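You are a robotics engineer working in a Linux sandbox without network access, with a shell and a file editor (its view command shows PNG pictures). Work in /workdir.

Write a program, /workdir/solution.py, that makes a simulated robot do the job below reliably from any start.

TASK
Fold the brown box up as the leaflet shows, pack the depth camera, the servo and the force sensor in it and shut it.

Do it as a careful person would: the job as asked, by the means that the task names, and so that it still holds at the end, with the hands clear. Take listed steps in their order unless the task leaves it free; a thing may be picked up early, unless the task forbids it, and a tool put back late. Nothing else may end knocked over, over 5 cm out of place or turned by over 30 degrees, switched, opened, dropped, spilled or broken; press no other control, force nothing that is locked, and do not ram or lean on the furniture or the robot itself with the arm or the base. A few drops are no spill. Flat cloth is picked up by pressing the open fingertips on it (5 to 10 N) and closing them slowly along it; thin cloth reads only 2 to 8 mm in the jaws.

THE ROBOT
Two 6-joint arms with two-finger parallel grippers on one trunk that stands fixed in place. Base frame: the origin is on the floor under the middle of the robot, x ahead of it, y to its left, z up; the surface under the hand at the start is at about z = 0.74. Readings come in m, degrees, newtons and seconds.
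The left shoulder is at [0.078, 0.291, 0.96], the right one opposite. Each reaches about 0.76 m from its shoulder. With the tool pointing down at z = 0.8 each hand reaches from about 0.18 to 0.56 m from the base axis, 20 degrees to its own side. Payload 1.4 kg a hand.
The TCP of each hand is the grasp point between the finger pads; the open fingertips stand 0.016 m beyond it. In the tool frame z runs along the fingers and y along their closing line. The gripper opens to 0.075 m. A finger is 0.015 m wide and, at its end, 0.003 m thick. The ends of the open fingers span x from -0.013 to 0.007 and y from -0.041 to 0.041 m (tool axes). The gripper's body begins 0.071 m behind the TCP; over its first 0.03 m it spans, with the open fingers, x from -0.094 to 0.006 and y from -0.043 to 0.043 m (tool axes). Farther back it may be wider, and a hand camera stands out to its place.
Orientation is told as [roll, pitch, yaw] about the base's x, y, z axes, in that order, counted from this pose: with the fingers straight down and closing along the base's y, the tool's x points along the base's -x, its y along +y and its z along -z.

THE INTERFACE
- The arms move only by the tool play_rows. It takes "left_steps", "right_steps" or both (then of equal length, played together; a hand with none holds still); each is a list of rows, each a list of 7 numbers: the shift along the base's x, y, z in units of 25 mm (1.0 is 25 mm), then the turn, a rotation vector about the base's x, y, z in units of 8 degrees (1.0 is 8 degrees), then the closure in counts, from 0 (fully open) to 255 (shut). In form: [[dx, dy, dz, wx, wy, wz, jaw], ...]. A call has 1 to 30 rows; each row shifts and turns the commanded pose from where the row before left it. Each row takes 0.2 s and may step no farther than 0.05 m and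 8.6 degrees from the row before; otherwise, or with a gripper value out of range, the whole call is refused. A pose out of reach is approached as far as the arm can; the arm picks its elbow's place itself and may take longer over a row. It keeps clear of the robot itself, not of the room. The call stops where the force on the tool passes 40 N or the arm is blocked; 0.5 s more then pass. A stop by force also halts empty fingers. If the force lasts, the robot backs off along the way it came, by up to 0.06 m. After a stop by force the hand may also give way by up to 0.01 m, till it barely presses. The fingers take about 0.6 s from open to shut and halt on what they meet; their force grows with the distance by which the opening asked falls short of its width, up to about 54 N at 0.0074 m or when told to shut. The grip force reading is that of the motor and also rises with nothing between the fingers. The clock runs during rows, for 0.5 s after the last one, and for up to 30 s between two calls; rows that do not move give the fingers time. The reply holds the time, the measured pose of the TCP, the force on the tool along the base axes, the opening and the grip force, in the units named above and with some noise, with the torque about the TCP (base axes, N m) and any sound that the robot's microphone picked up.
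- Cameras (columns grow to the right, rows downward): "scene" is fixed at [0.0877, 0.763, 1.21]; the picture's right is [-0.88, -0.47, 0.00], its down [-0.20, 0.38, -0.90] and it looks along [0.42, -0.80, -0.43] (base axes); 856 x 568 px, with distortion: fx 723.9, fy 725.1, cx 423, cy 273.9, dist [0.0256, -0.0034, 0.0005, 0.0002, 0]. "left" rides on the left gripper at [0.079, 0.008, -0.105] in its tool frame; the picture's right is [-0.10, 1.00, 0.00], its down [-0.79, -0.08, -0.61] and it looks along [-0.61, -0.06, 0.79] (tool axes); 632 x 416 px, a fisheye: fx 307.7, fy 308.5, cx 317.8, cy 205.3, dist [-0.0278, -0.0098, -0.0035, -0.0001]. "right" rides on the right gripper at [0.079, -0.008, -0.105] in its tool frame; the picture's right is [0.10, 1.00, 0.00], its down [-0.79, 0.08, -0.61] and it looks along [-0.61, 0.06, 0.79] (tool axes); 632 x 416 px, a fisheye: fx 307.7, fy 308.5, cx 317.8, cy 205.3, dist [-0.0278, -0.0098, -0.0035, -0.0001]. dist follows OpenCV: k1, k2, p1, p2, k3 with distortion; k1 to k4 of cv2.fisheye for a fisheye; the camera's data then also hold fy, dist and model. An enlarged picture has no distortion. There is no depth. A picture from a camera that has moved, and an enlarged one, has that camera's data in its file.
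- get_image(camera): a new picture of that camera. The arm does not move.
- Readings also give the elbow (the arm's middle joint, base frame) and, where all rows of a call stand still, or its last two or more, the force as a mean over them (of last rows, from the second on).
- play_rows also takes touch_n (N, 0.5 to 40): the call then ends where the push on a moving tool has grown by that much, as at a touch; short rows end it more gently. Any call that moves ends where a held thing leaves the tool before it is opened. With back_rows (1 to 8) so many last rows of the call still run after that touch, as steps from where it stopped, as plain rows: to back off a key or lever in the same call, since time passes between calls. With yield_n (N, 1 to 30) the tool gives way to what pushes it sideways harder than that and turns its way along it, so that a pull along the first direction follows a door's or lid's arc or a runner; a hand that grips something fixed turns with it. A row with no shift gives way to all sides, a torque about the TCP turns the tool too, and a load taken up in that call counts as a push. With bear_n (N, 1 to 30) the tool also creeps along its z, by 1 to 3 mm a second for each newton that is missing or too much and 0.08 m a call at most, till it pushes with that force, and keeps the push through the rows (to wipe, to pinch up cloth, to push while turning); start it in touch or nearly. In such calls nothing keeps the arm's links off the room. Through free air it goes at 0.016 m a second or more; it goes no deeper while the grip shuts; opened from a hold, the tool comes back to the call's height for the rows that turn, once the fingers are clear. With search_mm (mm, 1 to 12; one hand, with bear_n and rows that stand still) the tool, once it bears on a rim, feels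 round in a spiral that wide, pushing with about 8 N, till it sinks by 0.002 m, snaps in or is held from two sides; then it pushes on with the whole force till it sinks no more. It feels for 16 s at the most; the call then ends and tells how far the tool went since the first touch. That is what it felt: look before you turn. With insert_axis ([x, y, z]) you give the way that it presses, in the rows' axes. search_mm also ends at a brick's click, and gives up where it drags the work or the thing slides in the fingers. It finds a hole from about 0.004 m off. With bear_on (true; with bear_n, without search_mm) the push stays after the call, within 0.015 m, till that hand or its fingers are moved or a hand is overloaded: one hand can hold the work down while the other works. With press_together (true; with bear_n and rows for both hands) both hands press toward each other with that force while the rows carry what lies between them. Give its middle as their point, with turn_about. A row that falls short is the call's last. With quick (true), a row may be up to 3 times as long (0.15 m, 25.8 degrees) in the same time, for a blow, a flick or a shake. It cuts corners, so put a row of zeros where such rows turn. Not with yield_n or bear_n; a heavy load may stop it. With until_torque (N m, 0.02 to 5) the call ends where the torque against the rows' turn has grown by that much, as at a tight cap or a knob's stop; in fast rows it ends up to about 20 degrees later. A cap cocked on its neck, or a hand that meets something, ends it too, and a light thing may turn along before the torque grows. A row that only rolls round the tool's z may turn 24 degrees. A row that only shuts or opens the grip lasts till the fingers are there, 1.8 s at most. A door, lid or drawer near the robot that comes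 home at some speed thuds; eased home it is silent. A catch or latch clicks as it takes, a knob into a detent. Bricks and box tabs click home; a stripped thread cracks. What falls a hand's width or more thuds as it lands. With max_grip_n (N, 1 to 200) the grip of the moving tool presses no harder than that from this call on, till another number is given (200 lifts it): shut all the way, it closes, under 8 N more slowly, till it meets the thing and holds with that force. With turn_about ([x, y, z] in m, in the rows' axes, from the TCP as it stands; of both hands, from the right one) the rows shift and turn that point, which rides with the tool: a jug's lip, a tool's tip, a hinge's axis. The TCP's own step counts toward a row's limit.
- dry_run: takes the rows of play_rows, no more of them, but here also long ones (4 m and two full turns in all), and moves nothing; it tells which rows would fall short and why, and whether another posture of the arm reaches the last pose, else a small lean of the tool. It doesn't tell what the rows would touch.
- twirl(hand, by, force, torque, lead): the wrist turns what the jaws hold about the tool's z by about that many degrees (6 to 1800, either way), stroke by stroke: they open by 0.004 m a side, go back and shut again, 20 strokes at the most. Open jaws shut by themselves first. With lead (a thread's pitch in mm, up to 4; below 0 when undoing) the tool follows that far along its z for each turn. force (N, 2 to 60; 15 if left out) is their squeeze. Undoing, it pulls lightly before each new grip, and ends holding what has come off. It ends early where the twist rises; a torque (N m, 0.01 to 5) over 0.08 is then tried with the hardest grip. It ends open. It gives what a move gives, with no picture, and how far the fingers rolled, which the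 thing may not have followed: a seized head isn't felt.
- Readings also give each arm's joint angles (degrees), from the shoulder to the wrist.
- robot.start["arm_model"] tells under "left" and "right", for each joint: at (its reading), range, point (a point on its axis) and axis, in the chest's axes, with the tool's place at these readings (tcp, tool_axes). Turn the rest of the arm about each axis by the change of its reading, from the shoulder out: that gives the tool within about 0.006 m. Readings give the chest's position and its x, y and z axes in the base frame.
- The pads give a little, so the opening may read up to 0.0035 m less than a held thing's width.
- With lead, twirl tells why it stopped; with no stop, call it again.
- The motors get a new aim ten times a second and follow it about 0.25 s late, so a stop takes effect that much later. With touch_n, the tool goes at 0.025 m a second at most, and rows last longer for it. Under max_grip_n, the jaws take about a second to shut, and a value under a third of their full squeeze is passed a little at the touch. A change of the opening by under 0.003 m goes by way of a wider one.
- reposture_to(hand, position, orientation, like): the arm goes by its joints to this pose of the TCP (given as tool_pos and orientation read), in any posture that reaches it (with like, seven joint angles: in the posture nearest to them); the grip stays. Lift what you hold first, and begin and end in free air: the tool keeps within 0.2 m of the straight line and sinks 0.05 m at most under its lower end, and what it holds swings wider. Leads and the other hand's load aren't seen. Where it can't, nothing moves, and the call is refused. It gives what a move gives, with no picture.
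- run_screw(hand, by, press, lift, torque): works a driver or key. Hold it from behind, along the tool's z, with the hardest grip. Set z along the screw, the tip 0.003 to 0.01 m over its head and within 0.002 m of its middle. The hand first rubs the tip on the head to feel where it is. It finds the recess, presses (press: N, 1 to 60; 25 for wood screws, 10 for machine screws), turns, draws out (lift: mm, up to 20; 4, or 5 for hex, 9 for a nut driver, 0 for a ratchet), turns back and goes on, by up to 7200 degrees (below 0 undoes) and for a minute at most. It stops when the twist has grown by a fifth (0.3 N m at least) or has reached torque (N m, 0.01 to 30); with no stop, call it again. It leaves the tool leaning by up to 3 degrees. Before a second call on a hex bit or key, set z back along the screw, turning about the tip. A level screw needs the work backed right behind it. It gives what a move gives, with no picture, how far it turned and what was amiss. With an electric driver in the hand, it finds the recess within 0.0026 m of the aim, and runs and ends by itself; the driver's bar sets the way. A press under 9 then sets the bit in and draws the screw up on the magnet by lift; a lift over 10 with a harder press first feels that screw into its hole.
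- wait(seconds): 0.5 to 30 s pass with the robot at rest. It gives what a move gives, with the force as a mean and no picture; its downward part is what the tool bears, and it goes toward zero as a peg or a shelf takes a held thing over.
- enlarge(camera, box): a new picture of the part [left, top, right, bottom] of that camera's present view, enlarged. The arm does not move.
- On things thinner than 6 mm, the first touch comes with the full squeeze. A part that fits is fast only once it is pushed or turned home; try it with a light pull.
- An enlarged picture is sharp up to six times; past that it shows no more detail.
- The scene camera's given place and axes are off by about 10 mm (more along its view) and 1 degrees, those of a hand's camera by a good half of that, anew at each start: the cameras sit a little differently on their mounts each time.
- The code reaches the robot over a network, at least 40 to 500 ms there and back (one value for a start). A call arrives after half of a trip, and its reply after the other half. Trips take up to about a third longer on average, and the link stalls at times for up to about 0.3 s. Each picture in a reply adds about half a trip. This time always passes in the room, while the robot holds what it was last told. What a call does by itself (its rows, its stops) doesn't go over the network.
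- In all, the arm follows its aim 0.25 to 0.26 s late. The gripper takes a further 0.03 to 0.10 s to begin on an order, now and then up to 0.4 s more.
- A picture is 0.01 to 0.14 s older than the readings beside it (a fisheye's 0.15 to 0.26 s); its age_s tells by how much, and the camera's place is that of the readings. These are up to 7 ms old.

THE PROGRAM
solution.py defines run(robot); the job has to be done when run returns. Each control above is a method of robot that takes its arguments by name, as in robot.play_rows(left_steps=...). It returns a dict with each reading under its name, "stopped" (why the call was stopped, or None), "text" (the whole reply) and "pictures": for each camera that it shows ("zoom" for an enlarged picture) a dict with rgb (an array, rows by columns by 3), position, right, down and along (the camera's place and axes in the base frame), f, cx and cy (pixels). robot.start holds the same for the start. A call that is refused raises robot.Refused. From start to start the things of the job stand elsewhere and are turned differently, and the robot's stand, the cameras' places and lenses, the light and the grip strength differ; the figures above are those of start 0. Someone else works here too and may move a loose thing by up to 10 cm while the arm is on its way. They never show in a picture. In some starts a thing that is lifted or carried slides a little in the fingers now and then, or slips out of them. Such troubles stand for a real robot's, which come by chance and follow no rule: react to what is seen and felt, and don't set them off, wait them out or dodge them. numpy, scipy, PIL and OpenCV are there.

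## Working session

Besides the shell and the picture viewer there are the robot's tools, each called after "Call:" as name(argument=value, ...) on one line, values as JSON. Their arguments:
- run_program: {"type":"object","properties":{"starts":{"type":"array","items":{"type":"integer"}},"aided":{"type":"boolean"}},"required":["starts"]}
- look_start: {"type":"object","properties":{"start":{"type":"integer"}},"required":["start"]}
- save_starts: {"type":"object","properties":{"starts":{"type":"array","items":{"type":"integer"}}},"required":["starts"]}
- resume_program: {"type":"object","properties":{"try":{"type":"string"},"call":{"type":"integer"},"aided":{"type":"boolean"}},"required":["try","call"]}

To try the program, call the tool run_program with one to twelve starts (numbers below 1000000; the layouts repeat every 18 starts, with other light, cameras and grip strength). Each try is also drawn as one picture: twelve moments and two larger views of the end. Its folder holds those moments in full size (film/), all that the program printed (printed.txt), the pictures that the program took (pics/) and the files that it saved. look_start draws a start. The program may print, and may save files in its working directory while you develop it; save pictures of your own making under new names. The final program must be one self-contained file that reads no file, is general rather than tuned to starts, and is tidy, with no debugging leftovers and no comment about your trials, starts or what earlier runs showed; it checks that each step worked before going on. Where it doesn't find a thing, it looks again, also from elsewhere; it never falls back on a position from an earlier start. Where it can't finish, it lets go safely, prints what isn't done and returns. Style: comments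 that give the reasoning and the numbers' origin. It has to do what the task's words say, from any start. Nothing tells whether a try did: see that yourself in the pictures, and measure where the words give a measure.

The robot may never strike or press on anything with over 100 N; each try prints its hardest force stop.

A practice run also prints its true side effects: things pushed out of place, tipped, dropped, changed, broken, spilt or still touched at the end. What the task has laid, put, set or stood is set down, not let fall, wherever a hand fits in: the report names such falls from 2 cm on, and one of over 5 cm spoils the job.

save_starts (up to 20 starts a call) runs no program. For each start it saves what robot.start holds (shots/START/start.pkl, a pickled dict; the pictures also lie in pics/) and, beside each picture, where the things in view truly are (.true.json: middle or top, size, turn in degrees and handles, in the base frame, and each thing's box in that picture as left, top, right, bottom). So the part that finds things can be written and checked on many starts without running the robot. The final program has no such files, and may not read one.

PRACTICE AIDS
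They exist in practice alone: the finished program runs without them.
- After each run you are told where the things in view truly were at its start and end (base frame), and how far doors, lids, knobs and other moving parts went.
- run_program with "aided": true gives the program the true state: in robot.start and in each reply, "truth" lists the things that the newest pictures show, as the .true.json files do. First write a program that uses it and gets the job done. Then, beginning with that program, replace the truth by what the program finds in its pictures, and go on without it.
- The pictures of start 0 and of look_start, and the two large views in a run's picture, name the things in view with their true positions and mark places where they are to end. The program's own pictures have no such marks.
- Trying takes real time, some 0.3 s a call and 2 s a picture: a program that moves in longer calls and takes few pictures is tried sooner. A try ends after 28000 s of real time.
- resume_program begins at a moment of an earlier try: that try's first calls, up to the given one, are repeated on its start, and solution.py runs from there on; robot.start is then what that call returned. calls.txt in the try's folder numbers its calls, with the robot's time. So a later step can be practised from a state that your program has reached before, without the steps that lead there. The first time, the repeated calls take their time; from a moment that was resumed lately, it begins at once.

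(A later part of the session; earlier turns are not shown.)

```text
shut the lid: no posture reaches the work; looking again
shut the lid: no posture reaches the work; looking again

start 42: the program ran to its end; ended at 1446 s after 911 calls; force stops 1, the hardest at 40 N; side effects: kit is still touched; picture: runs/068_start42/film.png
truly, at the start (base frame, m): brown box middle [0.382, -0.057, 0.741], turned -156.0 degrees; depth camera middle [0.273, -0.378, 0.75], turned -25.0 degrees; brown box inside top [0.382, -0.059, 0.743], turned -156.0 degrees; servo middle [0.338, 0.31, 0.75], turned -15.0 degrees; force sensor middle [0.208, 0.145, 0.749], turned -21.0 degrees; brown box right back ear middle [0.316, -0.188, 0.741], turned to 0.0 degrees (shut 90.0, open 0.0); brown box inner wall middle [0.323, 0.073, 0.741], turned to 0.0 degrees (shut 90.0, open 0.0); brown box wall top middle [0.333, 0.05, 0.741], turned to -0.0 degrees (shut 90.0, open 0.0); brown box back wall middle [0.42, -0.141, 0.741], turned to -0.0 degrees (shut 90.0, open 0.0); brown box right lid wing middle [0.362, -0.265, 0.741], turned to 0.0 degrees (shut 90.0, open 0.0); brown box front wall middle [0.344, 0.026, 0.741], turned to -0.0 degrees (shut 90.0, open 0.0); brown box right side middle [0.278, -0.105, 0.741], turned to 0.0 degrees (shut 90.0, open 0.0); brown box lid middle [0.455, -0.22, 0.741], turned to -0.0 degrees (shut 90.0, open 0.0); brown box left front ear middle [0.447, 0.075, 0.741], turned to -0.0 degrees (shut 90.0, open 0.0); brown box right front ear middle [0.239, -0.019, 0.741], turned to -0.0 degrees (shut 90.0, open 0.0); brown box lid flap middle [0.489, -0.295, 0.741], turned to 0.0 degrees (shut 90.0, open 0.0)
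truly, at the end (base frame, m): brown box middle [0.422, 0.078, 0.741], turned -172.0 degrees; depth camera middle [0.273, -0.378, 0.75], turned -25.0 degrees; brown box inside top [0.422, 0.077, 0.743], turned -172.0 degrees; servo middle [0.338, 0.31, 0.75], turned -15.0 degrees; force sensor middle [0.208, 0.145, 0.749], turned -21.0 degrees; brown box wall top middle [0.413, 0.144, 0.787], turned to 86.8 degrees (shut 90.0, open 0.0); brown box back wall middle [0.435, -0.012, 0.741], turned to 0.1 degrees (shut 90.0, open 0.0); brown box front wall middle [0.413, 0.147, 0.764], turned to 89.3 degrees (shut 90.0, open 0.0); brown box inner wall middle [0.414, 0.14, 0.765], turned to 92.3 degrees (shut 90.0, open 0.0); brown box right back ear middle [0.365, 0.003, 0.764], turned to 85.8 degrees (shut 90.0, open 0.0); brown box left back ear middle [0.497, 0.022, 0.764], turned to 89.1 degrees (shut 90.0, open 0.0); brown box right front ear middle [0.351, 0.135, 0.764], turned to 89.6 degrees (shut 90.0, open 0.0); brown box right side middle [0.331, 0.066, 0.764], turned to 89.0 degrees (shut 90.0, open 0.0); brown box left side middle [0.513, 0.091, 0.764], turned to 89.0 degrees (shut 90.0, open 0.0); brown box lid middle [0.446, -0.098, 0.742], turned to -0.1 degrees (shut 90.0, open 0.0); brown box right lid wing middle [0.344, -0.115, 0.742], turned to 0.3 degrees (shut 90.0, open 0.0)
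truly, parts that move: brown box right back ear turns from 90 (shut) to 0 (open) degrees: 0 at the start, -15.7 to 148.9 on the way, 85.8 at the end; brown box inner wall turns from 90 (shut) to 0 (open) degrees: 0 at the start, 0 to 109.7 on the way, 92.3 at the end; brown box wall top turns from 90 (shut) to 0 (open) degrees: -0 at the start, -0 to 96.8 on the way, 86.8 at the end; brown box back wall turns from 90 (shut) to 0 (open) degrees: -0 at the start, -0.6 to 1.1 on the way, 0.1 at the end; brown box right lid wing turns from 90 (shut) to 0 (open) degrees: 0 at the start, 0 to 0.6 on the way, 0.3 at the end; brown box front wall turns from 90 (shut) to 0 (open) degrees: -0 at the start, -0.3 to 90.5 on the way, 89.3 at the end; brown box right side turns from 90 (shut) to 0 (open) degrees: 0 at the start, 0 to 141.6 on the way, 89 at the end; brown box lid turns from 90 (shut) to 0 (open) degrees: -0 at the start, -0.3 to 1 on the way, -0.1 at the end

start 44: the program ran to its end; ended at 2495 s after 1374 calls; force stops 1, the hardest at 40 N; side effects: none; picture: runs/068_start44/film.png
truly, at the start (base frame, m): brown box middle [0.519, 0.061, 0.741], turned -154.0 degrees; depth camera middle [0.641, -0.317, 0.75], turned 135.0 degrees; brown box inside top [0.52, 0.059, 0.743], turned -154.0 degrees; servo middle [0.43, 0.274, 0.75], turned -47.0 degrees; force sensor middle [0.315, 0.235, 0.749], turned 98.0 degrees; brown box right front ear middle [0.375, 0.095, 0.741], turned to -0.0 degrees (shut 90.0, open 0.0); brown box inner wall middle [0.456, 0.189, 0.741], turned to 0.0 degrees (shut 90.0, open 0.0); brown box wall top middle [0.467, 0.166, 0.741], turned to -0.0 degrees (shut 90.0, open 0.0); brown box front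 wall middle [0.479, 0.143, 0.741], turned to -0.0 degrees (shut 90.0, open 0.0); brown box right side middle [0.416, 0.01, 0.741], turned to 0.0 degrees (shut 90.0, open 0.0); brown box right back ear middle [0.457, -0.071, 0.741], turned to 0.0 degrees (shut 90.0, open 0.0); brown box right lid wing middle [0.505, -0.148, 0.741], turned to 0.0 degrees (shut 90.0, open 0.0); brown box left front ear middle [0.58, 0.196, 0.741], turned to -0.0 degrees (shut 90.0, open 0.0); brown box back wall middle [0.559, -0.022, 0.741], turned to -0.0 degrees (shut 90.0, open 0.0); brown box left side middle [0.622, 0.111, 0.741], turned to 0.0 degrees (shut 90.0, open 0.0); brown box lid middle [0.597, -0.099, 0.741], turned to -0.0 degrees (shut 90.0, open 0.0)
truly, at the end (base frame, m): brown box middle [0.431, 0.131, 0.741], turned -166.0 degrees; depth camera middle [0.641, -0.317, 0.75], turned 135.0 degrees; brown box inside top [0.432, 0.129, 0.743], turned -166.0 degrees; servo middle [0.426, 0.38, 0.75], turned -46.0 degrees; force sensor middle [0.286, 0.34, 0.749], turned 98.0 degrees; brown box wall top middle [0.415, 0.195, 0.787], turned to 80.8 degrees (shut 90.0, open 0.0); brown box inner wall middle [0.416, 0.191, 0.765], turned to 98.2 degrees (shut 90.0, open 0.0); brown box front wall middle [0.414, 0.198, 0.764], turned to 89.4 degrees (shut 90.0, open 0.0); brown box right lid wing middle [0.391, -0.066, 0.758], turned to 92.8 degrees (shut 90.0, open 0.0); brown box left front ear middle [0.477, 0.21, 0.765], turned to 89.6 degrees (shut 90.0, open 0.0); brown box right side middle [0.342, 0.109, 0.764], turned to 88.7 degrees (shut 90.0, open 0.0); brown box left side middle [0.521, 0.153, 0.764], turned to 88.7 degrees (shut 90.0, open 0.0); brown box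 right back ear middle [0.383, 0.05, 0.764], turned to 86.7 degrees (shut 90.0, open 0.0); brown box lid middle [0.474, -0.042, 0.742], turned to -0.0 degrees (shut 90.0, open 0.0); brown box lid flap middle [0.494, -0.122, 0.742], turned to 0.7 degrees (shut 90.0, open 0.0); brown box left back ear middle [0.511, 0.084, 0.764], turned to 92.8 degrees (shut 90.0, open 0.0)
truly, parts that move: brown box right front ear turns from 90 (shut) to 0 (open) degrees: -0 at the start, -17.7 to 157.6 on the way, 89.6 at the end; brown box inner wall turns from 90 (shut) to 0 (open) degrees: 0 at the start, -0.1 to 109.9 on the way, 98.2 at the end; brown box wall top turns from 90 (shut) to 0 (open) degrees: -0 at the start, -0.2 to 92 on the way, 80.8 at the end; brown box front wall turns from 90 (shut) to 0 (open) degrees: -0 at the start, -0.7 to 90.4 on the way, 89.4 at the end; brown box right side turns from 90 (shut) to 0 (open) degrees: 0 at the start, 0 to 142.3 on the way, 88.7 at the end; brown box right back ear turns from 90 (shut) to 0 (open) degrees: 0 at the start, -17.7 to 150.6 on the way, 86.7 at the end; brown box right lid wing turns from 90 (shut) to 0 (open) degrees: 0 at the start, 0 to 155.5 on the way, 92.8 at the end; brown box left front ear turns from 90 (shut) to 0 (open) degrees: -0 at the start, -19 to 152.6 on the way, 89.6 at the end
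fold a wing in: no posture reaches the work; looking again
fold a wing in: no posture reaches the work; looking again
fold a wing in: no posture reaches the work; looking again
fold a wing in: no posture reaches the work; looking again
fold a wing in: no posture reaches the work; looking again
fold a wing in: no posture reaches the work; looking again
fold a wing in: no posture reaches the work; looking again
fold a wing in: no posture reaches the work; looking again
fold a wing in: no posture reaches the work; looking again
fold a wing in: no posture reaches the work; looking again
fold a wing in: no posture reaches the work; looking again
fold a wing in: no posture reaches the work; looking again
fold a wing in: no posture reaches the work; looking again
fold a wing in: no posture reaches the work; looking again

start 45: the program ran to its end; ended at 1998 s after 1268 calls; force stops 0; side effects: none; picture: runs/068_start45/film.png
truly, at the start (base frame, m): brown box middle [0.448, 0.077, 0.741], turned 157.0 degrees; depth camera middle [0.549, -0.3, 0.75], turned 81.0 degrees; brown box inside top [0.448, 0.076, 0.743], turned 157.0 degrees; servo middle [0.317, 0.255, 0.75], turned -45.0 degrees; force sensor middle [0.551, 0.241, 0.749], turned 119.0 degrees; brown box right lid wing middle [0.283, -0.05, 0.741], turned to 0.0 degrees (shut 90.0, open 0.0); brown box right front ear middle [0.379, 0.208, 0.741], turned to -0.0 degrees (shut 90.0, open 0.0); brown box right side middle [0.343, 0.121, 0.741], turned to 0.0 degrees (shut 90.0, open 0.0); brown box right back ear middle [0.308, 0.037, 0.741], turned to 0.0 degrees (shut 90.0, open 0.0); brown box lid middle [0.38, -0.087, 0.741], turned to 0.0 degrees (shut 90.0, open 0.0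); brown box lid flap middle [0.348, -0.163, 0.741], turned to 0.0 degrees (shut 90.0, open 0.0); brown box front wall middle [0.484, 0.162, 0.741], turned to -0.0 degrees (shut 90.0, open 0.0); brown box wall top middle [0.494, 0.186, 0.741], turned to -0.0 degrees (shut 90.0, open 0.0); brown box back wall middle [0.413, -0.007, 0.741], turned to -0.0 degrees (shut 90.0, open 0.0); brown box inner wall middle [0.503, 0.209, 0.741], turned to 0.0 degrees (shut 90.0, open 0.0); brown box left lid wing middle [0.474, -0.13, 0.741], turned to 0.0 degrees (shut 90.0, open 0.0)
truly, at the end (base frame, m): brown box middle [0.411, 0.075, 0.741], turned 180.0 degrees; brown box inside top [0.411, 0.073, 0.743], turned 180.0 degrees; servo middle [0.372, 0.091, 0.753], turned -3.0 degrees; brown box wall top middle [0.411, 0.141, 0.787], turned to 84.3 degrees (shut 90.0, open 0.0); brown box front wall middle [0.411, 0.144, 0.764], turned to 89.4 degrees (shut 90.0, open 0.0); brown box inner wall middle [0.411, 0.137, 0.765], turned to 94.8 degrees (shut 90.0, open 0.0); brown box lid flap middle [0.411, 0.132, 0.77], turned to 87.5 degrees (shut 90.0, open 0.0); brown box right side middle [0.319, 0.075, 0.764], turned to 89.1 degrees (shut 90.0, open 0.0); brown box right lid wing middle [0.324, 0.071, 0.771], turned to 88.6 degrees (shut 90.0, open 0.0); brown box lid middle [0.411, 0.067, 0.788], turned to 91.9 degrees (shut 90.0, open 0.0)
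truly, parts that move: brown box right lid wing turns from 90 (shut) to 0 (open) degrees: 0 at the start, 0 to 150.4 on the way, 88.6 at the end; brown box right front ear turns from 90 (shut) to 0 (open) degrees: -0 at the start, -10.8 to 153 on the way, 89.6 at the end; brown box right side turns from 90 (shut) to 0 (open) degrees: 0 at the start, 0 to 139.6 on the way, 89.1 at the end; brown box right back ear turns from 90 (shut) to 0 (open) degrees: 0 at the start, -10.8 to 146.8 on the way, 89.3 at the end; brown box lid turns from 90 (shut) to 0 (open) degrees: 0 at the start, -1.4 to 92.1 on the way, 91.9 at the end; brown box lid flap turns from 90 (shut) to 0 (open) degrees: 0 at the start, 0 to 135.8 on the way, 87.5 at the end; brown box front wall turns from 90 (shut) to 0 (open) degrees: -0 at the start, -0.3 to 91.1 on the way, 89.4 at the end; brown box wall top turns from 90 (shut) to 0 (open) degrees: -0 at the start, -0.5 to 97.3 on the way, 84.3 at the end

start 47: the program ran to its end; ended at 857 s after 572 calls; force stops 0; side effects: kit lid is still touched; picture: runs/068_start47/film.png
truly, at the start (base frame, m): brown box middle [0.453, -0.004, 0.741], turned -24.0 degrees; depth camera middle [0.295, -0.354, 0.75], turned -50.0 degrees; brown box inside top [0.453, -0.002, 0.743], turned -24.0 degrees; servo middle [0.266, 0.202, 0.75], turned 32.0 degrees; force sensor middle [0.45, 0.329, 0.749], turned -95.0 degrees; brown box left back ear middle [0.385, 0.126, 0.741], turned to 0.0 degrees (shut 90.0, open 0.0); brown box left lid wing middle [0.43, 0.204, 0.741], turned to 0.0 degrees (shut 90.0, open 0.0); brown box left side middle [0.348, 0.042, 0.741], turned to 0.0 degrees (shut 90.0, open 0.0); brown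 box back wall middle [0.489, 0.081, 0.741], turned to -0.0 degrees (shut 90.0, open 0.0); brown box lid middle [0.524, 0.16, 0.741], turned to -0.0 degrees (shut 90.0, open 0.0); brown box left front ear middle [0.31, -0.044, 0.741], turned to -0.0 degrees (shut 90.0, open 0.0); brown box lid flap middle [0.557, 0.235, 0.741], turned to 0.0 degrees (shut 90.0, open 0.0); brown box inner wall middle [0.395, -0.135, 0.741], turned to 0.0 degrees (shut 90.0, open 0.0); brown box wall top middle [0.406, -0.111, 0.741], turned to -0.0 degrees (shut 90.0, open 0.0); brown box front wall middle [0.416, -0.088, 0.741], turned to -0.0 degrees (shut 90.0, open 0.0); brown box right lid wing middle [0.62, 0.121, 0.741], turned to 0.0 degrees (shut 90.0, open 0.0)
truly, at the end (base frame, m): brown box middle [0.413, -0.072, 0.742], turned 1.0 degrees; depth camera middle [0.295, -0.354, 0.75], turned -50.0 degrees; brown box inside top [0.413, -0.07, 0.743], turned 1.0 degrees; servo middle [0.284, 0.263, 0.75], turned 34.0 degrees; force sensor middle [0.45, 0.329, 0.749], turned -95.0 degrees; brown box lid middle [0.409, 0.106, 0.741], turned to 0.1 degrees (shut 90.0, open 0.0); brown box back wall middle [0.411, 0.02, 0.741], turned to -0.1 degrees (shut 90.0, open 0.0); brown box left front ear middle [0.343, -0.14, 0.772], turned to 88.1 degrees (shut 90.0, open 0.0); brown box left side middle [0.314, -0.074, 0.763], turned to 72.6 degrees (shut 90.0, open 0.0); brown box right back ear middle [0.481, -0.004, 0.767], turned to 88.9 degrees (shut 90.0, open 0.0); brown box left back ear middle [0.338, -0.008, 0.771], turned to 91.1 degrees (shut 90.0, open 0.0); brown box left lid wing middle [0.306, 0.107, 0.742], turned to 0.4 degrees (shut 90.0, open 0.0); brown box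 right lid wing middle [0.513, 0.111, 0.742], turned to 0.3 degrees (shut 90.0, open 0.0); brown box lid flap middle [0.408, 0.188, 0.742], turned to 0.4 degrees (shut 90.0, open 0.0); brown box front wall middle [0.414, -0.164, 0.742], turned to 0.2 degrees (shut 90.0, open 0.0); brown box wall top middle [0.415, -0.189, 0.742], turned to 1.2 degrees (shut 90.0, open 0.0)
truly, parts that move: brown box left back ear turns from 90 (shut) to 0 (open) degrees: 0 at the start, -14.4 to 153.8 on the way, 91.1 at the end; brown box left lid wing turns from 90 (shut) to 0 (open) degrees: 0 at the start, 0 to 0.4 on the way, 0.4 at the end; brown box left side turns from 90 (shut) to 0 (open) degrees: 0 at the start, 0 to 141.4 on the way, 72.6 at the end; brown box back wall turns from 90 (shut) to 0 (open) degrees: -0 at the start, -0.2 to 0.8 on the way, -0.1 at the end; brown box lid turns from 90 (shut) to 0 (open) degrees: -0 at the start, -0.1 to 0.5 on the way, 0.1 at the end; brown box left front ear turns from 90 (shut) to 0 (open) degrees: -0 at the start, -14.5 to 151.2 on the way, 88.1 at the end; brown box lid flap turns from 90 (shut) to 0 (open) degrees: 0 at the start, 0 to 0.4 on the way, 0.4 at the end; brown box inner wall turns from 90 (shut) to 0 (open) degrees: 0 at the start, 0 to 0.4 on the way, 0.2 at the end

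start 49: the program ran to its end; ended at 2338 s after 1394 calls; force stops 1, the hardest at 40 N; side effects: none; picture: runs/068_start49/film.png
truly, at the start (base frame, m): brown box middle [0.408, -0.126, 0.741], turned 169.0 degrees; depth camera middle [0.255, -0.418, 0.75], turned 14.0 degrees; brown box inside top [0.407, -0.127, 0.743], turned 169.0 degrees; servo middle [0.341, 0.161, 0.75], turned 70.0 degrees; force sensor middle [0.22, 0.08, 0.749], turned -134.0 degrees; brown box lid middle [0.373, -0.3, 0.741], turned to -0.0 degrees (shut 90.0, open 0.0); brown box back wall middle [0.39, -0.216, 0.741], turned to -0.0 degrees (shut 90.0, open 0.0); brown box lid flap middle [0.357, -0.381, 0.741], turned to 0.0 degrees (shut 90.0, open 0.0); brown box left lid wing middle [0.474, -0.323, 0.741], turned to 0.0 degrees (shut 90.0, open 0.0); brown box right lid wing middle [0.271, -0.283, 0.741], turned to 0.0 degrees (shut 90.0, open 0.0); brown box left back ear middle [0.502, -0.237, 0.741], turned to 0.0 degrees (shut 90.0, open 0.0); brown box right front ear middle [0.314, -0.011, 0.741], turned to -0.0 degrees (shut 90.0, open 0.0); brown box right back ear middle [0.278, -0.193, 0.741], turned to 0.0 degrees (shut 90.0, open 0.0); brown box right side middle [0.296, -0.103, 0.741], turned to 0.0 degrees (shut 90.0, open 0.0); brown box left side middle [0.52, -0.148, 0.741], turned to 0.0 degrees (shut 90.0, open 0.0); brown box wall top middle [0.43, -0.01, 0.741], turned to -0.0 degrees (shut 90.0, open 0.0)
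truly, at the end (base frame, m): brown box middle [0.419, 0.102, 0.741], turned -179.0 degrees; depth camera middle [0.422, 0.065, 0.753], turned 168.0 degrees; brown box inside top [0.419, 0.1, 0.743], turned -179.0 degrees; servo middle [0.383, 0.113, 0.753], turned 179.0 degrees; force sensor middle [0.457, 0.115, 0.752], turned 92.0 degrees; brown box wall top middle [0.418, 0.168, 0.786], turned to 90.9 degrees (shut 90.0, open 0.0); brown box front wall middle [0.417, 0.171, 0.764], turned to 89.3 degrees (shut 90.0, open 0.0); brown box inner wall middle [0.418, 0.164, 0.764], turned to 88.2 degrees (shut 90.0, open 0.0); brown box right side middle [0.327, 0.1, 0.764], turned to 89.3 degrees (shut 90.0, open 0.0); brown box lid flap middle [0.42, 0.04, 0.904], turned to 78.6 degrees (shut 90.0, open 0.0); brown box right lid wing middle [0.334, 0.028, 0.841], turned to 89.9 degrees (shut 90.0, open 0.0)
truly, parts that move: brown box lid turns from 90 (shut) to 0 (open) degrees: -0 at the start, -0.2 to 80.9 on the way, 52.6 at the end; brown box back wall turns from 90 (shut) to 0 (open) degrees: -0 at the start, -0.5 to 90.6 on the way, 62.1 at the end; brown box lid flap turns from 90 (shut) to 0 (open) degrees: 0 at the start, 0 to 137.9 on the way, 78.6 at the end; brown box left lid wing turns from 90 (shut) to 0 (open) degrees: 0 at the start, 0 to 149.8 on the way, 88.4 at the end; brown box right lid wing turns from 90 (shut) to 0 (open) degrees: 0 at the start, 0 to 153.1 on the way, 89.9 at the end; brown box left back ear turns from 90 (shut) to 0 (open) degrees: 0 at the start, -6.3 to 152.1 on the way, 88.8 at the end; brown box right front ear turns from 90 (shut) to 0 (open) degrees: -0 at the start, -12 to 150.4 on the way, 89.6 at the end;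 brown box right back ear turns from 90 (shut) to 0 (open) degrees: 0 at the start, -12 to 148.5 on the way, 87.4 at the end

start 52: the program ran to its end; ended at 2059 s after 1331 calls; force stops 0; side effects: none; picture: runs/068_start52/film.png
truly, at the start (base frame, m): brown box middle [0.427, -0.07, 0.741], turned -154.0 degrees; depth camera middle [0.444, -0.382, 0.75], turned 73.0 degrees; brown box inside top [0.427, -0.071, 0.743], turned -154.0 degrees; servo middle [0.357, 0.274, 0.75], turned 71.0 degrees; force sensor middle [0.479, 0.184, 0.749], turned -102.0 degrees; brown box inner wall middle [0.365, 0.059, 0.741], turned to 0.0 degrees (shut 90.0, open 0.0); brown box wall top middle [0.376, 0.037, 0.741], turned to -0.0 degrees (shut 90.0, open 0.0); brown box front wall middle [0.387, 0.013, 0.741], turned to -0.0 degrees (shut 90.0, open 0.0); brown box right front ear middle [0.283, -0.034, 0.741], turned to -0.0 degrees (shut 90.0, open 0.0); brown box right side middle [0.324, -0.119, 0.741], turned to 0.0 degrees (shut 90.0, open 0.0); brown box right back ear middle [0.364, -0.201, 0.741], turned to 0.0 degrees (shut 90.0, open 0.0); brown box left front ear middle [0.488, 0.065, 0.741], turned to -0.0 degrees (shut 90.0, open 0.0); brown box back wall middle [0.466, -0.152, 0.741], turned to -0.0 degrees (shut 90.0, open 0.0); brown box right lid wing middle [0.412, -0.278, 0.741], turned to 0.0 degrees (shut 90.0, open 0.0); brown box left side middle [0.53, -0.02, 0.741], turned to 0.0 degrees (shut 90.0, open 0.0); brown box lid middle [0.504, -0.23, 0.741], turned to -0.0 degrees (shut 90.0, open 0.0)
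truly, at the end (base frame, m): brown box middle [0.41, 0.092, 0.741], turned -176.0 degrees; depth camera middle [0.412, 0.058, 0.753], turned 5.0 degrees; brown box inside top [0.41, 0.09, 0.743], turned -176.0 degrees; servo middle [0.371, 0.104, 0.753], turned 3.0 degrees; brown box lid flap middle [0.406, 0.148, 0.791], turned to 91.5 degrees (shut 90.0, open 0.0); brown box wall top middle [0.405, 0.157, 0.787], turned to 81.5 degrees (shut 90.0, open 0.0); brown box lid middle [0.41, 0.083, 0.798], turned to 83.7 degrees (shut 90.0, open 0.0); brown box inner wall middle [0.406, 0.154, 0.765], turned to 97.5 degrees (shut 90.0, open 0.0); brown box front wall middle [0.405, 0.161, 0.764], turned to 89.4 degrees (shut 90.0, open 0.0); brown box right lid wing middle [0.323, 0.083, 0.781], turned to 89.8 degrees (shut 90.0, open 0.0); brown box left lid wing middle [0.496, 0.094, 0.782], turned to 92.2 degrees (shut 90.0, open 0.0); brown box back wall middle [0.414, 0.021, 0.764], turned to 86.2 degrees (shut 90.0, open 0.0); brown box right side middle [0.318, 0.085, 0.764], turned to 89.0 degrees (shut 90.0, open 0.0); brown box left side middle [0.501, 0.098, 0.764], turned to 89.0 degrees (shut 90.0, open 0.0)
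truly, parts that move: brown box inner wall turns from 90 (shut) to 0 (open) degrees: 0 at the start, -0.1 to 109.9 on the way, 97.5 at the end; brown box wall top turns from 90 (shut) to 0 (open) degrees: -0 at the start, -0.5 to 97.4 on the way, 81.5 at the end; brown box front wall turns from 90 (shut) to 0 (open) degrees: -0 at the start, -0.6 to 90.6 on the way, 89.4 at the end; brown box right front ear turns from 90 (shut) to 0 (open) degrees: -0 at the start, -13.2 to 153.5 on the way, 89.6 at the end; brown box right side turns from 90 (shut) to 0 (open) degrees: 0 at the start, 0 to 140.8 on the way, 89 at the end; brown box right back ear turns from 90 (shut) to 0 (open) degrees: 0 at the start, -13.2 to 150.2 on the way, 89.2 at the end; brown box left front ear turns from 90 (shut) to 0 (open) degrees: -0 at the start, -15.8 to 155.7 on the way, 89.6 at the end; brown box back wall turns from 90 (shut) to 0 (open) degrees: -0 at the start, -0.6 to 90.6 on the way, 86.2 at the end
shut the lid: no posture reaches the work; looking again
shut the lid: no posture reaches the work; looking again
```

```bash
cd /workdir; ./ct 068; grep -H "EXC\|DONE" runs/068_*/log.txt | cut -c1-220
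```

```text
36  drag drag s+:-0,-0,2,12,11,29,70,76/81,76/82 s-:0,5,26,79,84 be+:87 be-:83,94 fe+:88 fe-:87 sqs+:83 sqs-:86 to:22/1+24 raise_f crease_ roll_ov roll_ov roll_ov* drag* roll_ov latch roll_ov latch 1760 EXC roll the inner wall
37  aside aside drag* drag s+:-0,-0,4,6,23,32,72,82 s-:-1,7*,10,34,74,82 be+:86 be-:88 fe+:87 fe-:89 sqs-:82 to:-3/1+-0,-3/1+-1,-1/1+1,-2/1+0,-2/1+-0,-2/1+-1,24/1+25 raise_f crease_ roll_ov latch w+:11,27,69,93 w-:-1,6,5,34,77,89 fl:7/4,27,78 raise_b raise_b!T2008  recover pack pack pack pack shut shut!T2324  recover shut 2469 EXC shut the lid Trouble('it
38  aside drag drag s+:13,26,67,78/83,79/85 s-:-1*,26,74****,83 be+:84,88 be-:88 fe+:90 fe-:90 sqs-:85 to:12/0+16,13/1+16* raise_f crease_ roll_ov roll_ov roll_ov roll_ov* latch roll_ov latch 1378 EXC roll the inner wall
39  drag drag s+:-0,-1,7,12,23,77,79 s-:1,-0,-0,1,0,1,5,8,25,78,80 be+:85 be-:87 fe+:85 fe-:92 sqs+:82 sqs-:82 to:10/0+12,14/0+16 raise_f crease_ roll_ov latch w+:2,17,27,65,91 w-:!T1749  recover drag w-:!T1843  recover drag w-:!T1946  recover drag w-:!T2049  recover drag w-:!T2152  recover drag w-:!T2260  recover drag w-:!T2366  recover drag w-:!T2471  recover drag w-:!T2575  recover drag w-:!T2680  recover drag w-:5,23/27,78,90 fl:14,39,75 raise_b pack pack pack shut 3486 DONE
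40  aside aside drag s+:4,18,31*,70,79,83 s-:-2,-1,0,4,30,76 drag s-:82 be+:84,87 be-:88 fe+:90 fe-:89 sqs-:83 to:-2/1+-0,-3/1+-1,7/-1+12,10/1+13*,8/-0+12,30/-0+34 raise_f crease_ roll_ov latch w+:2/5,22*,32,72,91 w-:-2,8/4,30,76***,88 fl:3,26,79 raise_b pack pack pack shut 2433 DONE
41  aside aside drag s+:2,7,24,41*,80,78/82 s-:5,30,81,82 be+:86 be-:63,90 fe+:88 fe-:89 sqs-:84 to:12/-1+16,14/1+16 raise_f crease_ roll_ov latch w+:6 drag w+:6,24,36,73,93 w-:-1/2,29,79,96 fl:-1,-1,27,78 raise_b pack pack pack pack shut shut!T2360  recover shut!T2395  recover 2452 EXC shut the lid Trouble('it
42  drag* s+:3,22,38,72,80,79/84 s-:-1,5,6,28,77 drag s-:84 be+:85 be-:59,88 fe+:91 fe-:90 sqs-:84 to:-2/1+0,18/2+19 raise_f crease_ roll_ov roll_ov latch roll_ov latch roll_ov latch roll_ov latch 1446 EXC roll the inner wall
44  aside aside drag drag s+:-1,1,3,19,37*,73,85 s-:-1,0,2,28,76,86 be+:86 be-:33 drag be-:74,94 fe+:91 fe-:89 sqs-:86 to:-2/1+-0,11/-0+14,30/0+34 raise_f crease_ roll_ov latch w+:5,19,27,71,92 w-:!T1735  recover drag w-:!T1827  recover w-:!T1873  recover w-:!T1926  recover w-:!T1977  recover w-:!T2028  recover w-:!T2079  recover w-:!T2133  recover w-:!T2186  recover w-:!T2237  recover w-:!T2289  recover w-:!T2340  recover w-:!T2392  recover w-:!T2443  recover 2494 EXC fold a wing in
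45  aside aside drag s+:-0,13,25,63,79/83,80 s-:0,-1,-1,-1,27,78,81 be+:82,86 be-:88 fe+:89 fe-:90 sqs-:80 to:18/-0+23 raise_f crease_ roll_ov latch w+:4,10,27,70,89 w-:-2,-0,-0,12/7,34,74,92 fl:2,25,79 raise_b pack pack pack shut 1998 DONE
47  aside aside drag drag s+:-1,28,82 s-:4,23,43,79,83 be+:89 be-:84 drag be-:91 fe+:88 fe-:87 sqs+:82 sqs-:73,72,72,73 856 EXC square a side Trouble('it
49  aside aside aside drag* drag s+:-1,0,14,26,67,81,81 s-:20,49,80,81 be+:86 be-:88 fe+:88 fe-:91 sqs+:82 sqs-:82 to:8/0+11,17/1+19 raise_f crease_ roll_ov roll_ov latch w+:-1,2 drag w+:2,23,45,91 w-:-1/2,9,35,74,87 fl:24,78 raise_b pack pack pack shut 2338 DONE
52  aside aside drag drag s+:3,6,19,33,69,79/84,79/84 s-:-0,-2,-1,-1,4,31,74 drag s-:84 be+:82,88 be-:88 fe+:89 fe-:89 sqs-:85 to:16/-0+20 raise_f crease_ roll_ov latch w+:9,26,69,90 w-:18,54,92 fl:27,80 raise_b pack pack pack pack shut shut!T1976  recover shut!T2007  recover 2058 EXC shut the lid Trouble('it
runs/068_start36/log.txt:1760 EXC roll the inner wall over till its tabs click Trouble('it did not work') [run:2224 inner_wall:2107 step:2048]
runs/068_start37/log.txt:2469 EXC shut the lid Trouble('it did not work') [run:2224 lid:2123 step:2048]
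runs/068_start38/log.txt:1378 EXC roll the inner wall over till its tabs click Trouble('it did not work') [run:2224 inner_wall:2107 step:2048]
runs/068_start39/log.txt:3486 DONE
runs/068_start40/log.txt:2433 DONE
runs/068_start41/log.txt:2452 EXC shut the lid Trouble('it did not work') [run:2224 lid:2123 step:2048]
runs/068_start42/log.txt:1446 EXC roll the inner wall over till its tabs click Trouble('it did not work') [run:2224 inner_wall:2107 step:2048]
runs/068_start44/log.txt:2494 EXC fold a wing in Trouble('it did not work') [run:2224 wings:2111 bend:2059 step:2048]
runs/068_start45/log.txt:1998 DONE
runs/068_start47/log.txt: 856 EXC square a side Trouble('it did not work') [run:2224 ears:2099 bend:2059 step:2048]
runs/068_start49/log.txt:2338 DONE
runs/068_start52/log.txt:2058 EXC shut the lid Trouble('it did not work') [run:2224 lid:2123 step:2048]
```

```bash
cd /workdir && for s in 36 38 42 49; do echo == $s; awk '/ROLL_OVER/{f=1} f{print} /STAGE wings/{exit}' runs/068_start$s/log.txt | grep "ROLL\|LATCH\|TEXT\|look \|DRAG" | cut -c1-170 | head -14; done
```

```text
== 36
1286 ROLL_OVER
1300   look 94 R 145/177 [420 70 -175] [5 0 -0]  fr=40/35! in=7/16!
1315   look 95 L 165/182 [423 72 -175] [8 1 -0]  fr=39/36! in=8/16!
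1362 TEXT None [heard: click, click]
1377   look 97 L 133/134,110/113 [426 74 -174] [8 -1 0]  fr=89/89 to=77/80 in=84/99!
1377 ROLL_OVER
1384   look 98 L 120/123 [427 74 -174] [9 -1 0]  in=83/99!
1444   look 100 L 130/132,108/113 [428 77 -173] [8 -0 0]  fr=89/89 to=77/82! in=84/97!
1444 ROLL_OVER
1451   look 101 L 123/127 [428 76 -173] [8 -1 0]  to=77/82! in=83/97!
1501 TEXT stopped in row 3 (right hand): the force on the tool passed its limit at 40 N (the readings are from after the stop); the commanded pose is now the measured one
1520   look 103 L 132/133,110/113 [431 77 -172] [9 -1 1]  fr=89/89 to=77/84! in=84/95!
1520 DRAG
1546   look 104 L 175/181 [429 77 -172] [6 -1 1]  to=77/84! in=83/95!
== 38
1020 ROLL_OVER
1033   look 83 R 158/171 [398 61 -178] [1 -3 -1]  to=47/43! in=8/13!
1051   look 84 L 168/172 [398 60 -177] [1 -6 -0]  to=47/43! in=8/13!
1096 TEXT None [heard: click, click]
1110   look 86 L 138/139,99/99 [401 65 -176] [1 -4 0]  fr=89/90 to=76/80! in=83/99! s+=89/89
1110 ROLL_OVER
1115   look 87 L 120/123 [400 65 -176] [-0 -4 0]  to=76/80! in=83/99!
1174   look 89 L 135/138,104/105 [402 67 -174] [2 -4 -0]  fr=89/89 to=76/82! in=83/97!
1174 ROLL_OVER
1180   look 90 L 121/125 [401 67 -175] [1 -4 -1]  to=77/82! in=83/97!
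1234   look 92 L 136/138,103/106 [402 69 -174] [2 -4 0]  fr=89/89 to=76/83! in=83/96!
1234 ROLL_OVER
1240   look 93 L 125/130 [400 69 -174] [0 -4 -0]  to=76/83! in=83/96!
1279 TEXT stopped in row 3 (right hand): the force on the tool passed its limit at 40 N (the readings are from after the stop); the commanded pose is now the measured one
== 42
1116 ROLL_OVER
1128   look 90 R 134/171 [404 74 -178] [-6 1 0]  fr=42/37! in=6/14!
1144   look 91 L 156/175 [407 76 -178] [-4 1 0]  fr=40/37! in=7/14!
1183 TEXT None [heard: click, click]
1196   look 93 L 149/149,97/99 [413 76 -176] [-3 -3 0]  fr=90/89 to=79/80 in=76/99! s+=90/89
1196 ROLL_OVER
1201   look 94 L 121/126 [413 76 -176] [-3 -3 0]  in=76/99!
1259   look 96 L 173/185,101/106 [416 77 -174] [-3 -2 1]  fr=88/89 to=76/82! in=115/97! fe+=93/90!
1259 LATCH
1264   look 97 L 143/148 [414 76 -175] [-5 -3 0]  to=75/82! in=114/97! fe+=93/90!
1276   look 98 L 151/162 [414 76 -174] [-5 -3 1]  to=75/82! in=114/97! fe+=93/90!
1276 ROLL_OVER
1279   look 99 L 185/191 [414 75 -175] [-5 -4 0]  to=75/82! in=114/97! fe+=93/90!
1314   look 101 L 153/165,98/105 [418 77 -173] [-3 -2 1]  fr=88/89 to=76/84! in=115/95! fe+=93/90!
== 49
1235 ROLL_OVER
1248   look 95 R 140/165 [421 67 186] [-2 -4 -1]  fr=41/37! in=6/14!
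1265   look 96 L 141/160 [423 68 186] [-0 -4 -1]  in=7/14!
1317   look 98 L 136/136,94/96 [423 70 188] [-1 -7 -1]  fr=89/90 to=76/79 in=87/100! s+=89/89 s-=89/89
1317 ROLL_OVER
1323   look 99 L 112/117 [423 70 188] [-1 -7 -1]  in=87/100!
1361 TEXT None [heard: click, click]
1380   look 101 L 135/137,102/108 [423 74 188] [-0 -6 -1]  fr=88/89 to=75/82! in=105/97!
1380 LATCH
1386   look 102 L 106/110 [421 73 188] [-2 -7 -1]  to=75/82! in=105/97!
1395   look 103 L 98/102 [422 73 188] [-0 -7 -1] 
```

```bash
cd /workdir && for s in 49; do echo == $s; awk '/SHUT/{f++} f==1{print}' runs/068_start$s/log.txt | grep -v "travel\|settle\|tour\|thing" | cut -c1-165 | head -60; done; echo; awk '/RAISE_BACK/{f++} f>=1{print} /PACK/{exit}' runs/068_start37/log.txt | grep -v "travel\|settle\|tour\|thing" | cut -c1-185 | head -20
```

```text
== 49
2205 SHUT
2205   use shut right [-1 0] [0 21.4 40.2] 0s
2205   use shut left [1 0] [3 28.6 36.3] 0s
2220   look 157 L 199/208 [418 89 182] [-0 -7 -0] 
2226    . bear l [3 -64 48] [-1 1 4] g 0 33 
2226    . bear l [3 -63 47] [-1 3 8] g 0 33 
2228    . bear l [3 -65 46] [-3 1 12] g 0 33 
2240    . shut r [4 155 67] [-0 -1 2] g 0.1 44 
2252    . shut r [4 52 62] [-0 -1 5] g 71.3 0 ba=91 li=52
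2254    . shut l [-2 -102 72] [1 -1 -3] g 0 33 
2255    . shut l [0 -104 89] [0 0 -2] g 0 33 
2257    . shut r [4 48 52] [-1 -1 5] g 71.3 0 li=62
2258   look 158 L 122/141 [417 89 181] [-1 -7 -1]  to=83/86! in=97/93! li=62/62 fl=69/79!
2261    . both l [2 -71 89] [-5 1 0] g 0 33 r [3 46 47] [-0 0 4] g 71.3 0 li=67
2262    . both l [1 -63 83] [0 0 1] g 0 33 r [3 44 47] [-6 -4 2] g 71.2 0 
2264    . both l [1 -56 82] [-1 2 3] g 0 33 r [3 40 48] [0 -1 1] g 71.2 0 fl=86
2265    . both l [-0 -50 79] [-6 4 0] g 0 33 r [3 38 50] [2 -2 3] g 71.3 0 fl=109
2267    . both l [1 -53 63] [0 3 1] g 0 33 r [4 37 42] [-6 -8 6] g 71.4 3 li=73 fl=113
2268    . both l [0 -78 59] [3 -1 -2] g 0 33 r [3 38 34] [1 -0 4] g 71.2 1 li=80 fl=96
2269   look 159 L 124/129 [418 89 182] [-0 -7 -0]  to=83/86! in=97/93! li=80/80 fl=43/96!
2272    . shut l [-1 -103 90] [0 0 -2] g 0 33 
2274    . shut r [2 46 47] [0 0 -2] g 71.1 0 ba=86 li=75 fl=80
2275   look 160 L 108/129 [417 90 181] [-1 -6 -1]  to=83/86! in=97/93! ba=90/86! li=69/74! fl=73/79!
2278    . both l [2 -70 92] [-3 1 -1] g 0 32 r [3 52 49] [-2 -1 1] g 71.1 0 li=73
2279    . both l [0 -59 88] [-2 2 2] g 0 33 r [4 50 50] [4 3 -2] g 71.1 0 
2281    . both l [2 -52 89] [-3 1 2] g 0 33 r [4 44 55] [-1 -2 -0] g 71.1 0 li=69
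2282    . both l [2 -46 88] [-5 3 1] g 0 32 r [3 42 57] [6 2 -1] g 71.2 1 fl=99
2284    . both l [2 -49 65] [-1 2 3] g 0 33 r [4 39 46] [-1 -6 3] g 71.1 1 ba=86 li=74 fl=110
2286    . both l [0 -78 60] [-0 -0 -2] g 0 33 r [3 40 40] [2 -1 6] g 71.5 2 li=78 fl=89
2287   look 161 L 74/96 [417 90 181] [-1 -7 -1]  to=83/86! in=97/93! ba=90/86! li=83/78! fl=43/89!
2289    . shut l [-2 -104 89] [0 -0 -2] g 0 32 
2291    . shut r [2 45 48] [1 0 -1] g 71 1 li=75 fl=79
2292   look 162 L 120/133 [417 91 181] [-1 -6 -1]  to=82/86! in=96/93! ba=88/85! li=71/75! fl=33/79!
2296    . both l [-1 -66 115] [-0 0 -2] g 0 33 r [3 54 52] [4 2 -2] g 71 0 li=70
2297    . both l [0 -62 112] [-1 0 2] g 0 33 r [3 53 54] [-2 -1 -1] g 70.9 0 li=68
2299    . both l [-1 -47 98] [-1 2 2] g 0 33 r [4 47 58] [-0 -1 -1] g 70.9 0 
2300    . both l [-0 -42 95] [0 3 2] g 0 33 r [3 44 61] [0 -0 -2] g 71 1 fl=98
2303    . both l [1 -50 62] [-1 1 2] g 0 33 r [4 40 48] [-4 -7 3] g 71.1 1 ba=85 li=74 fl=108
2304    . both l [-1 -79 58] [3 -0 -2] g 0 33 r [4 41 42] [-4 -2 6] g 71.1 0 li=77 fl=87
2306   look 163 L 97/119 [417 91 182] [-1 -6 -1]  to=82/86! in=96/93! li=82/77! fl=106/87!
2308    . both l [-1 -89 71] [1 -0 -3] g 0 33 r [5 40 41] [-3 -6 10] g 71.3 3 
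2313    . press_lid l [-0 -63 71] [-3 6 4] g 14.2 0 li=78 fl=85
2314    . bear l [7 -70 47] [0 5 10] g 13.9 0 to=90 in=89 fl=90
2315    . bear l [6 -70 46] [2 4 19] g 13.8 0 
2323    . shut r [-1 89 80] [6 3 -1] g 75.2 0 
2324    . ease_off l [8 -71 71] [1 0 -1] g 14.6 0 ba=65 li=53 fl=80
2326    . shut l [4 -68 113] [-0 -0 -0] g 75.1 0 ba=62
2327   look 164 L 121/134 [417 94 180] [-2 -8 -1]  to=83/91! in=97/88! ba=89/62! li=88/53! fl=88/79!
2327 STAGE end 2327.2
2338 DONE

1944 RAISE_BACK
1951   use raise_back left [1 0] [3 22.5 64.7] 0s
1956   look 158 L 192/230 [416 66 -179] [-17 -2 0]  be+=78/71!
1961   use raise_back right [-1 0] [3 21.1 39] 0s
1962    . raise_back l [1 -66 38] [-0 2 2] g 30.4 0 
1964    . raise_back l [-1 -66 37] [0 0 1] g 8.7 32 
1974    . raise_back l [-0 -82 33] [2 -0 5] g 8.8 32 
1980    . raise_back r [3 135 133] [1 -1 -4] g 0 14 ba=11 li=9
1982    . raise_back l [-1 -81 33] [3 1 9] g 9.9 31 r [4 132 128] [2 -4 -1] g 0 15 to=86 in=94 li=16
1983    . raise_back l [-1 -76 34] [-4 3 6] g 10 32 r [5 125 116] [-6 -2 -2] g 0 14 li=41
1985    . raise_back l [-1 -71 35] [-5 2 6] g 9.9 32 r [4 107 106] [1 -2 -0] g 0 14 li=72
1988    . raise_back r [2 62 111] [-6 -7 1] g 0 14 ba=20 li=90
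1997    . raise_back r [-1 238 106] [-5 2 1] g 0 15 to=81 in=99 li=47 be+=88 be-=89
1998    . raise_back l [-2 -77 35] [-1 1 -1] g 25.3 0 
2000    . raise_back l [-5 -76 103] [1 -1 -2] g 25.3 0 
2001   look 159 L 142/193 [417 78 -179] [-17 -2 0]  ba=34/21? li=5/47!
2001 RAISE_BACK
2005   use raise_back left [1 0] [0 23.4 64.8] 0s
2008   look 160 L 74/123 FAIL [418 79 -179] [-16 -1 0]  ba=33/7! li=5/47! be+=77/88!
2008   look 160 L 96/138 FAIL [418 80 -179] [-16 -0 0]  ba=33/7! li=6/47! fl=93/78? be+=88/88 w+=98/92? be-=88/89 w-=90/90?
```

```bash
cd /workdir && cat bt; awk '/BITE .side -1/{f++} f>=2 && f<=3{print}' runs/068_start39/log.txt | grep -v "travel\|settle\|tour\|thing\|look_across" | cut -c1-150 | head -40;  awk '/BITE .side -1/{f++} f==2{print}' runs/068_start52/log.txt | grep -v "travel\|settle\|tour\|thing\|look_across" | cut -c1-150 | head -40
```

```text
#!/usr/bin/env python3
# bt RUN [from to]: one line per bite: gap/grip/fx,fy,fz/angle per call
import sys,glob,re
lo,hi=(int(sys.argv[2]),int(sys.argv[3])) if len(sys.argv)>3 else (0,1e9)
for f in sorted(glob.glob(f'/workdir/runs/{sys.argv[1]}/log.txt')):
    print('==',f.split('/')[-2]); o=None; n=0
    for l in open(f):
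        w=l.split()
        if not w[0].isdigit(): continue
        if w[1].isupper() and w[1]!='TEXT':
            if o: print(o)
            o=' '.join(w[:4]) if w[1]=='BITE' and lo<=int(w[0])<=hi else None
        elif o and 'use bite' in l: o+=' '+w[3][0]+' '.join(w[4:8])+':'
        elif o and '. bite' in l:
            m=re.search(r'\] \[(.*?)\] g (\S+) (\S+) ?(.*)',l); F=m.group(1).split(); a=re.findall(r'=(-?\d+)',m.group(4))
            o+=' %.0f/%s'%(float(m.group(2)),m.group(3))+('(%s)'%F[2] if abs(float(F[2])-24)>4 else '')+('>'+a[0] if a else '')
        elif o and w[1]=='TEXT': o+=' STOP'
    if o: print(o)
 494 BITE [side -1] None
 494   use bite left [1 10 -45 50] [5.4 12 16.9] 0s
 500   look 47 L 169/180 [405 75 -165] [-11 -6 -0] 
 504    . bear l [-113 -46 3] [-1 -1 1] g 59 0 
 505    . bear l [-113 -46 2] [0 -1 8] g 59.1 0 
 507    . bear l [-114 -48 -1] [-1 -3 21] g 58.7 0 
 509    . bite l [-115 -48 -1] [-3 -2 20] g 49.9 4 
 511    . bite l [-115 -48 -1] [-4 -0 20] g 48.6 10 
 512    . bite l [-116 -48 -1] [-5 1 20] g 46 9 
 514    . bite l [-112 -47 0] [1 -0 23] g 46 8 s-=7
 516    . bite l [-109 -47 2] [3 2 22] g 39 0 s-=0
 519    . leave l [-132 -45 77] [-8 2 -0] g 75 0 
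 528   look 49 L 216/231,188/193 [403 74 -165] [-12 -6 0]  s-=-0/0
 528 BITE [side -1] None
 528   use bite left [1 10 -45 50] [5.4 12.5 16.9] 0s
 533   look 50 L 176/185 [403 74 -165] [-12 -6 0] 
 540    . bear l [-112 -47 2] [-7 2 5] g 58.7 0 
 541    . bear l [-112 -48 2] [-4 2 7] g 58.7 0 
 543    . bear l [-113 -50 -1] [-8 -1 21] g 58.3 0 
 546    . bite l [-114 -50 -1] [-4 -1 21] g 50.5 5 
 548    . bite l [-115 -50 -1] [-2 -1 20] g 48.6 9 
 549    . bite l [-116 -49 -1] [3 -2 21] g 46.3 10 
 551    . bite l [-111 -48 -1] [3 0 23] g 46.1 9 s-=6
 553    . bite l [-109 -48 1] [2 -0 23] g 39.5 0 s-=0
 556    . leave l [-129 -48 77] [-4 0 0] g 75 0 
 565   look 52 L 203/212,183/193 [401 72 -165] [-12 -6 -1]  s-=-0/0
 502 BITE [side -1] None
 502   use bite left [-1 0 -45 50] [3.9 7 17.1] 0s
 507   look 53 L 90/109 [424 72 -179] [6 -5 -0]  s+=78/83!
 512    . bear l [-111 -46 4] [-1 -0 2] g 58.8 0 
 513    . bear l [-112 -46 1] [-2 1 5] g 58.8 0 
 514    . bear l [-112 -45 0] [-9 3 7] g 58.7 0 
 516    . bear l [-113 -49 -2] [-2 0 21] g 58.4 0 
 518    . bite l [-113 -49 -2] [-3 0 21] g 51.2 13 
 520    . bite l [-107 -48 -2] [3 -0 23] g 50.9 11 s-=8
 521    . bite l [-105 -48 0] [4 1 24] g 45.3 0 s-=0
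 525    . leave l [-126 -49 71] [-4 0 -0] g 75.1 0 
 531   look 55 L 122/130,144/147 [425 71 -179] [7 -6 0]  s+=78/83! s-=-2/0
```

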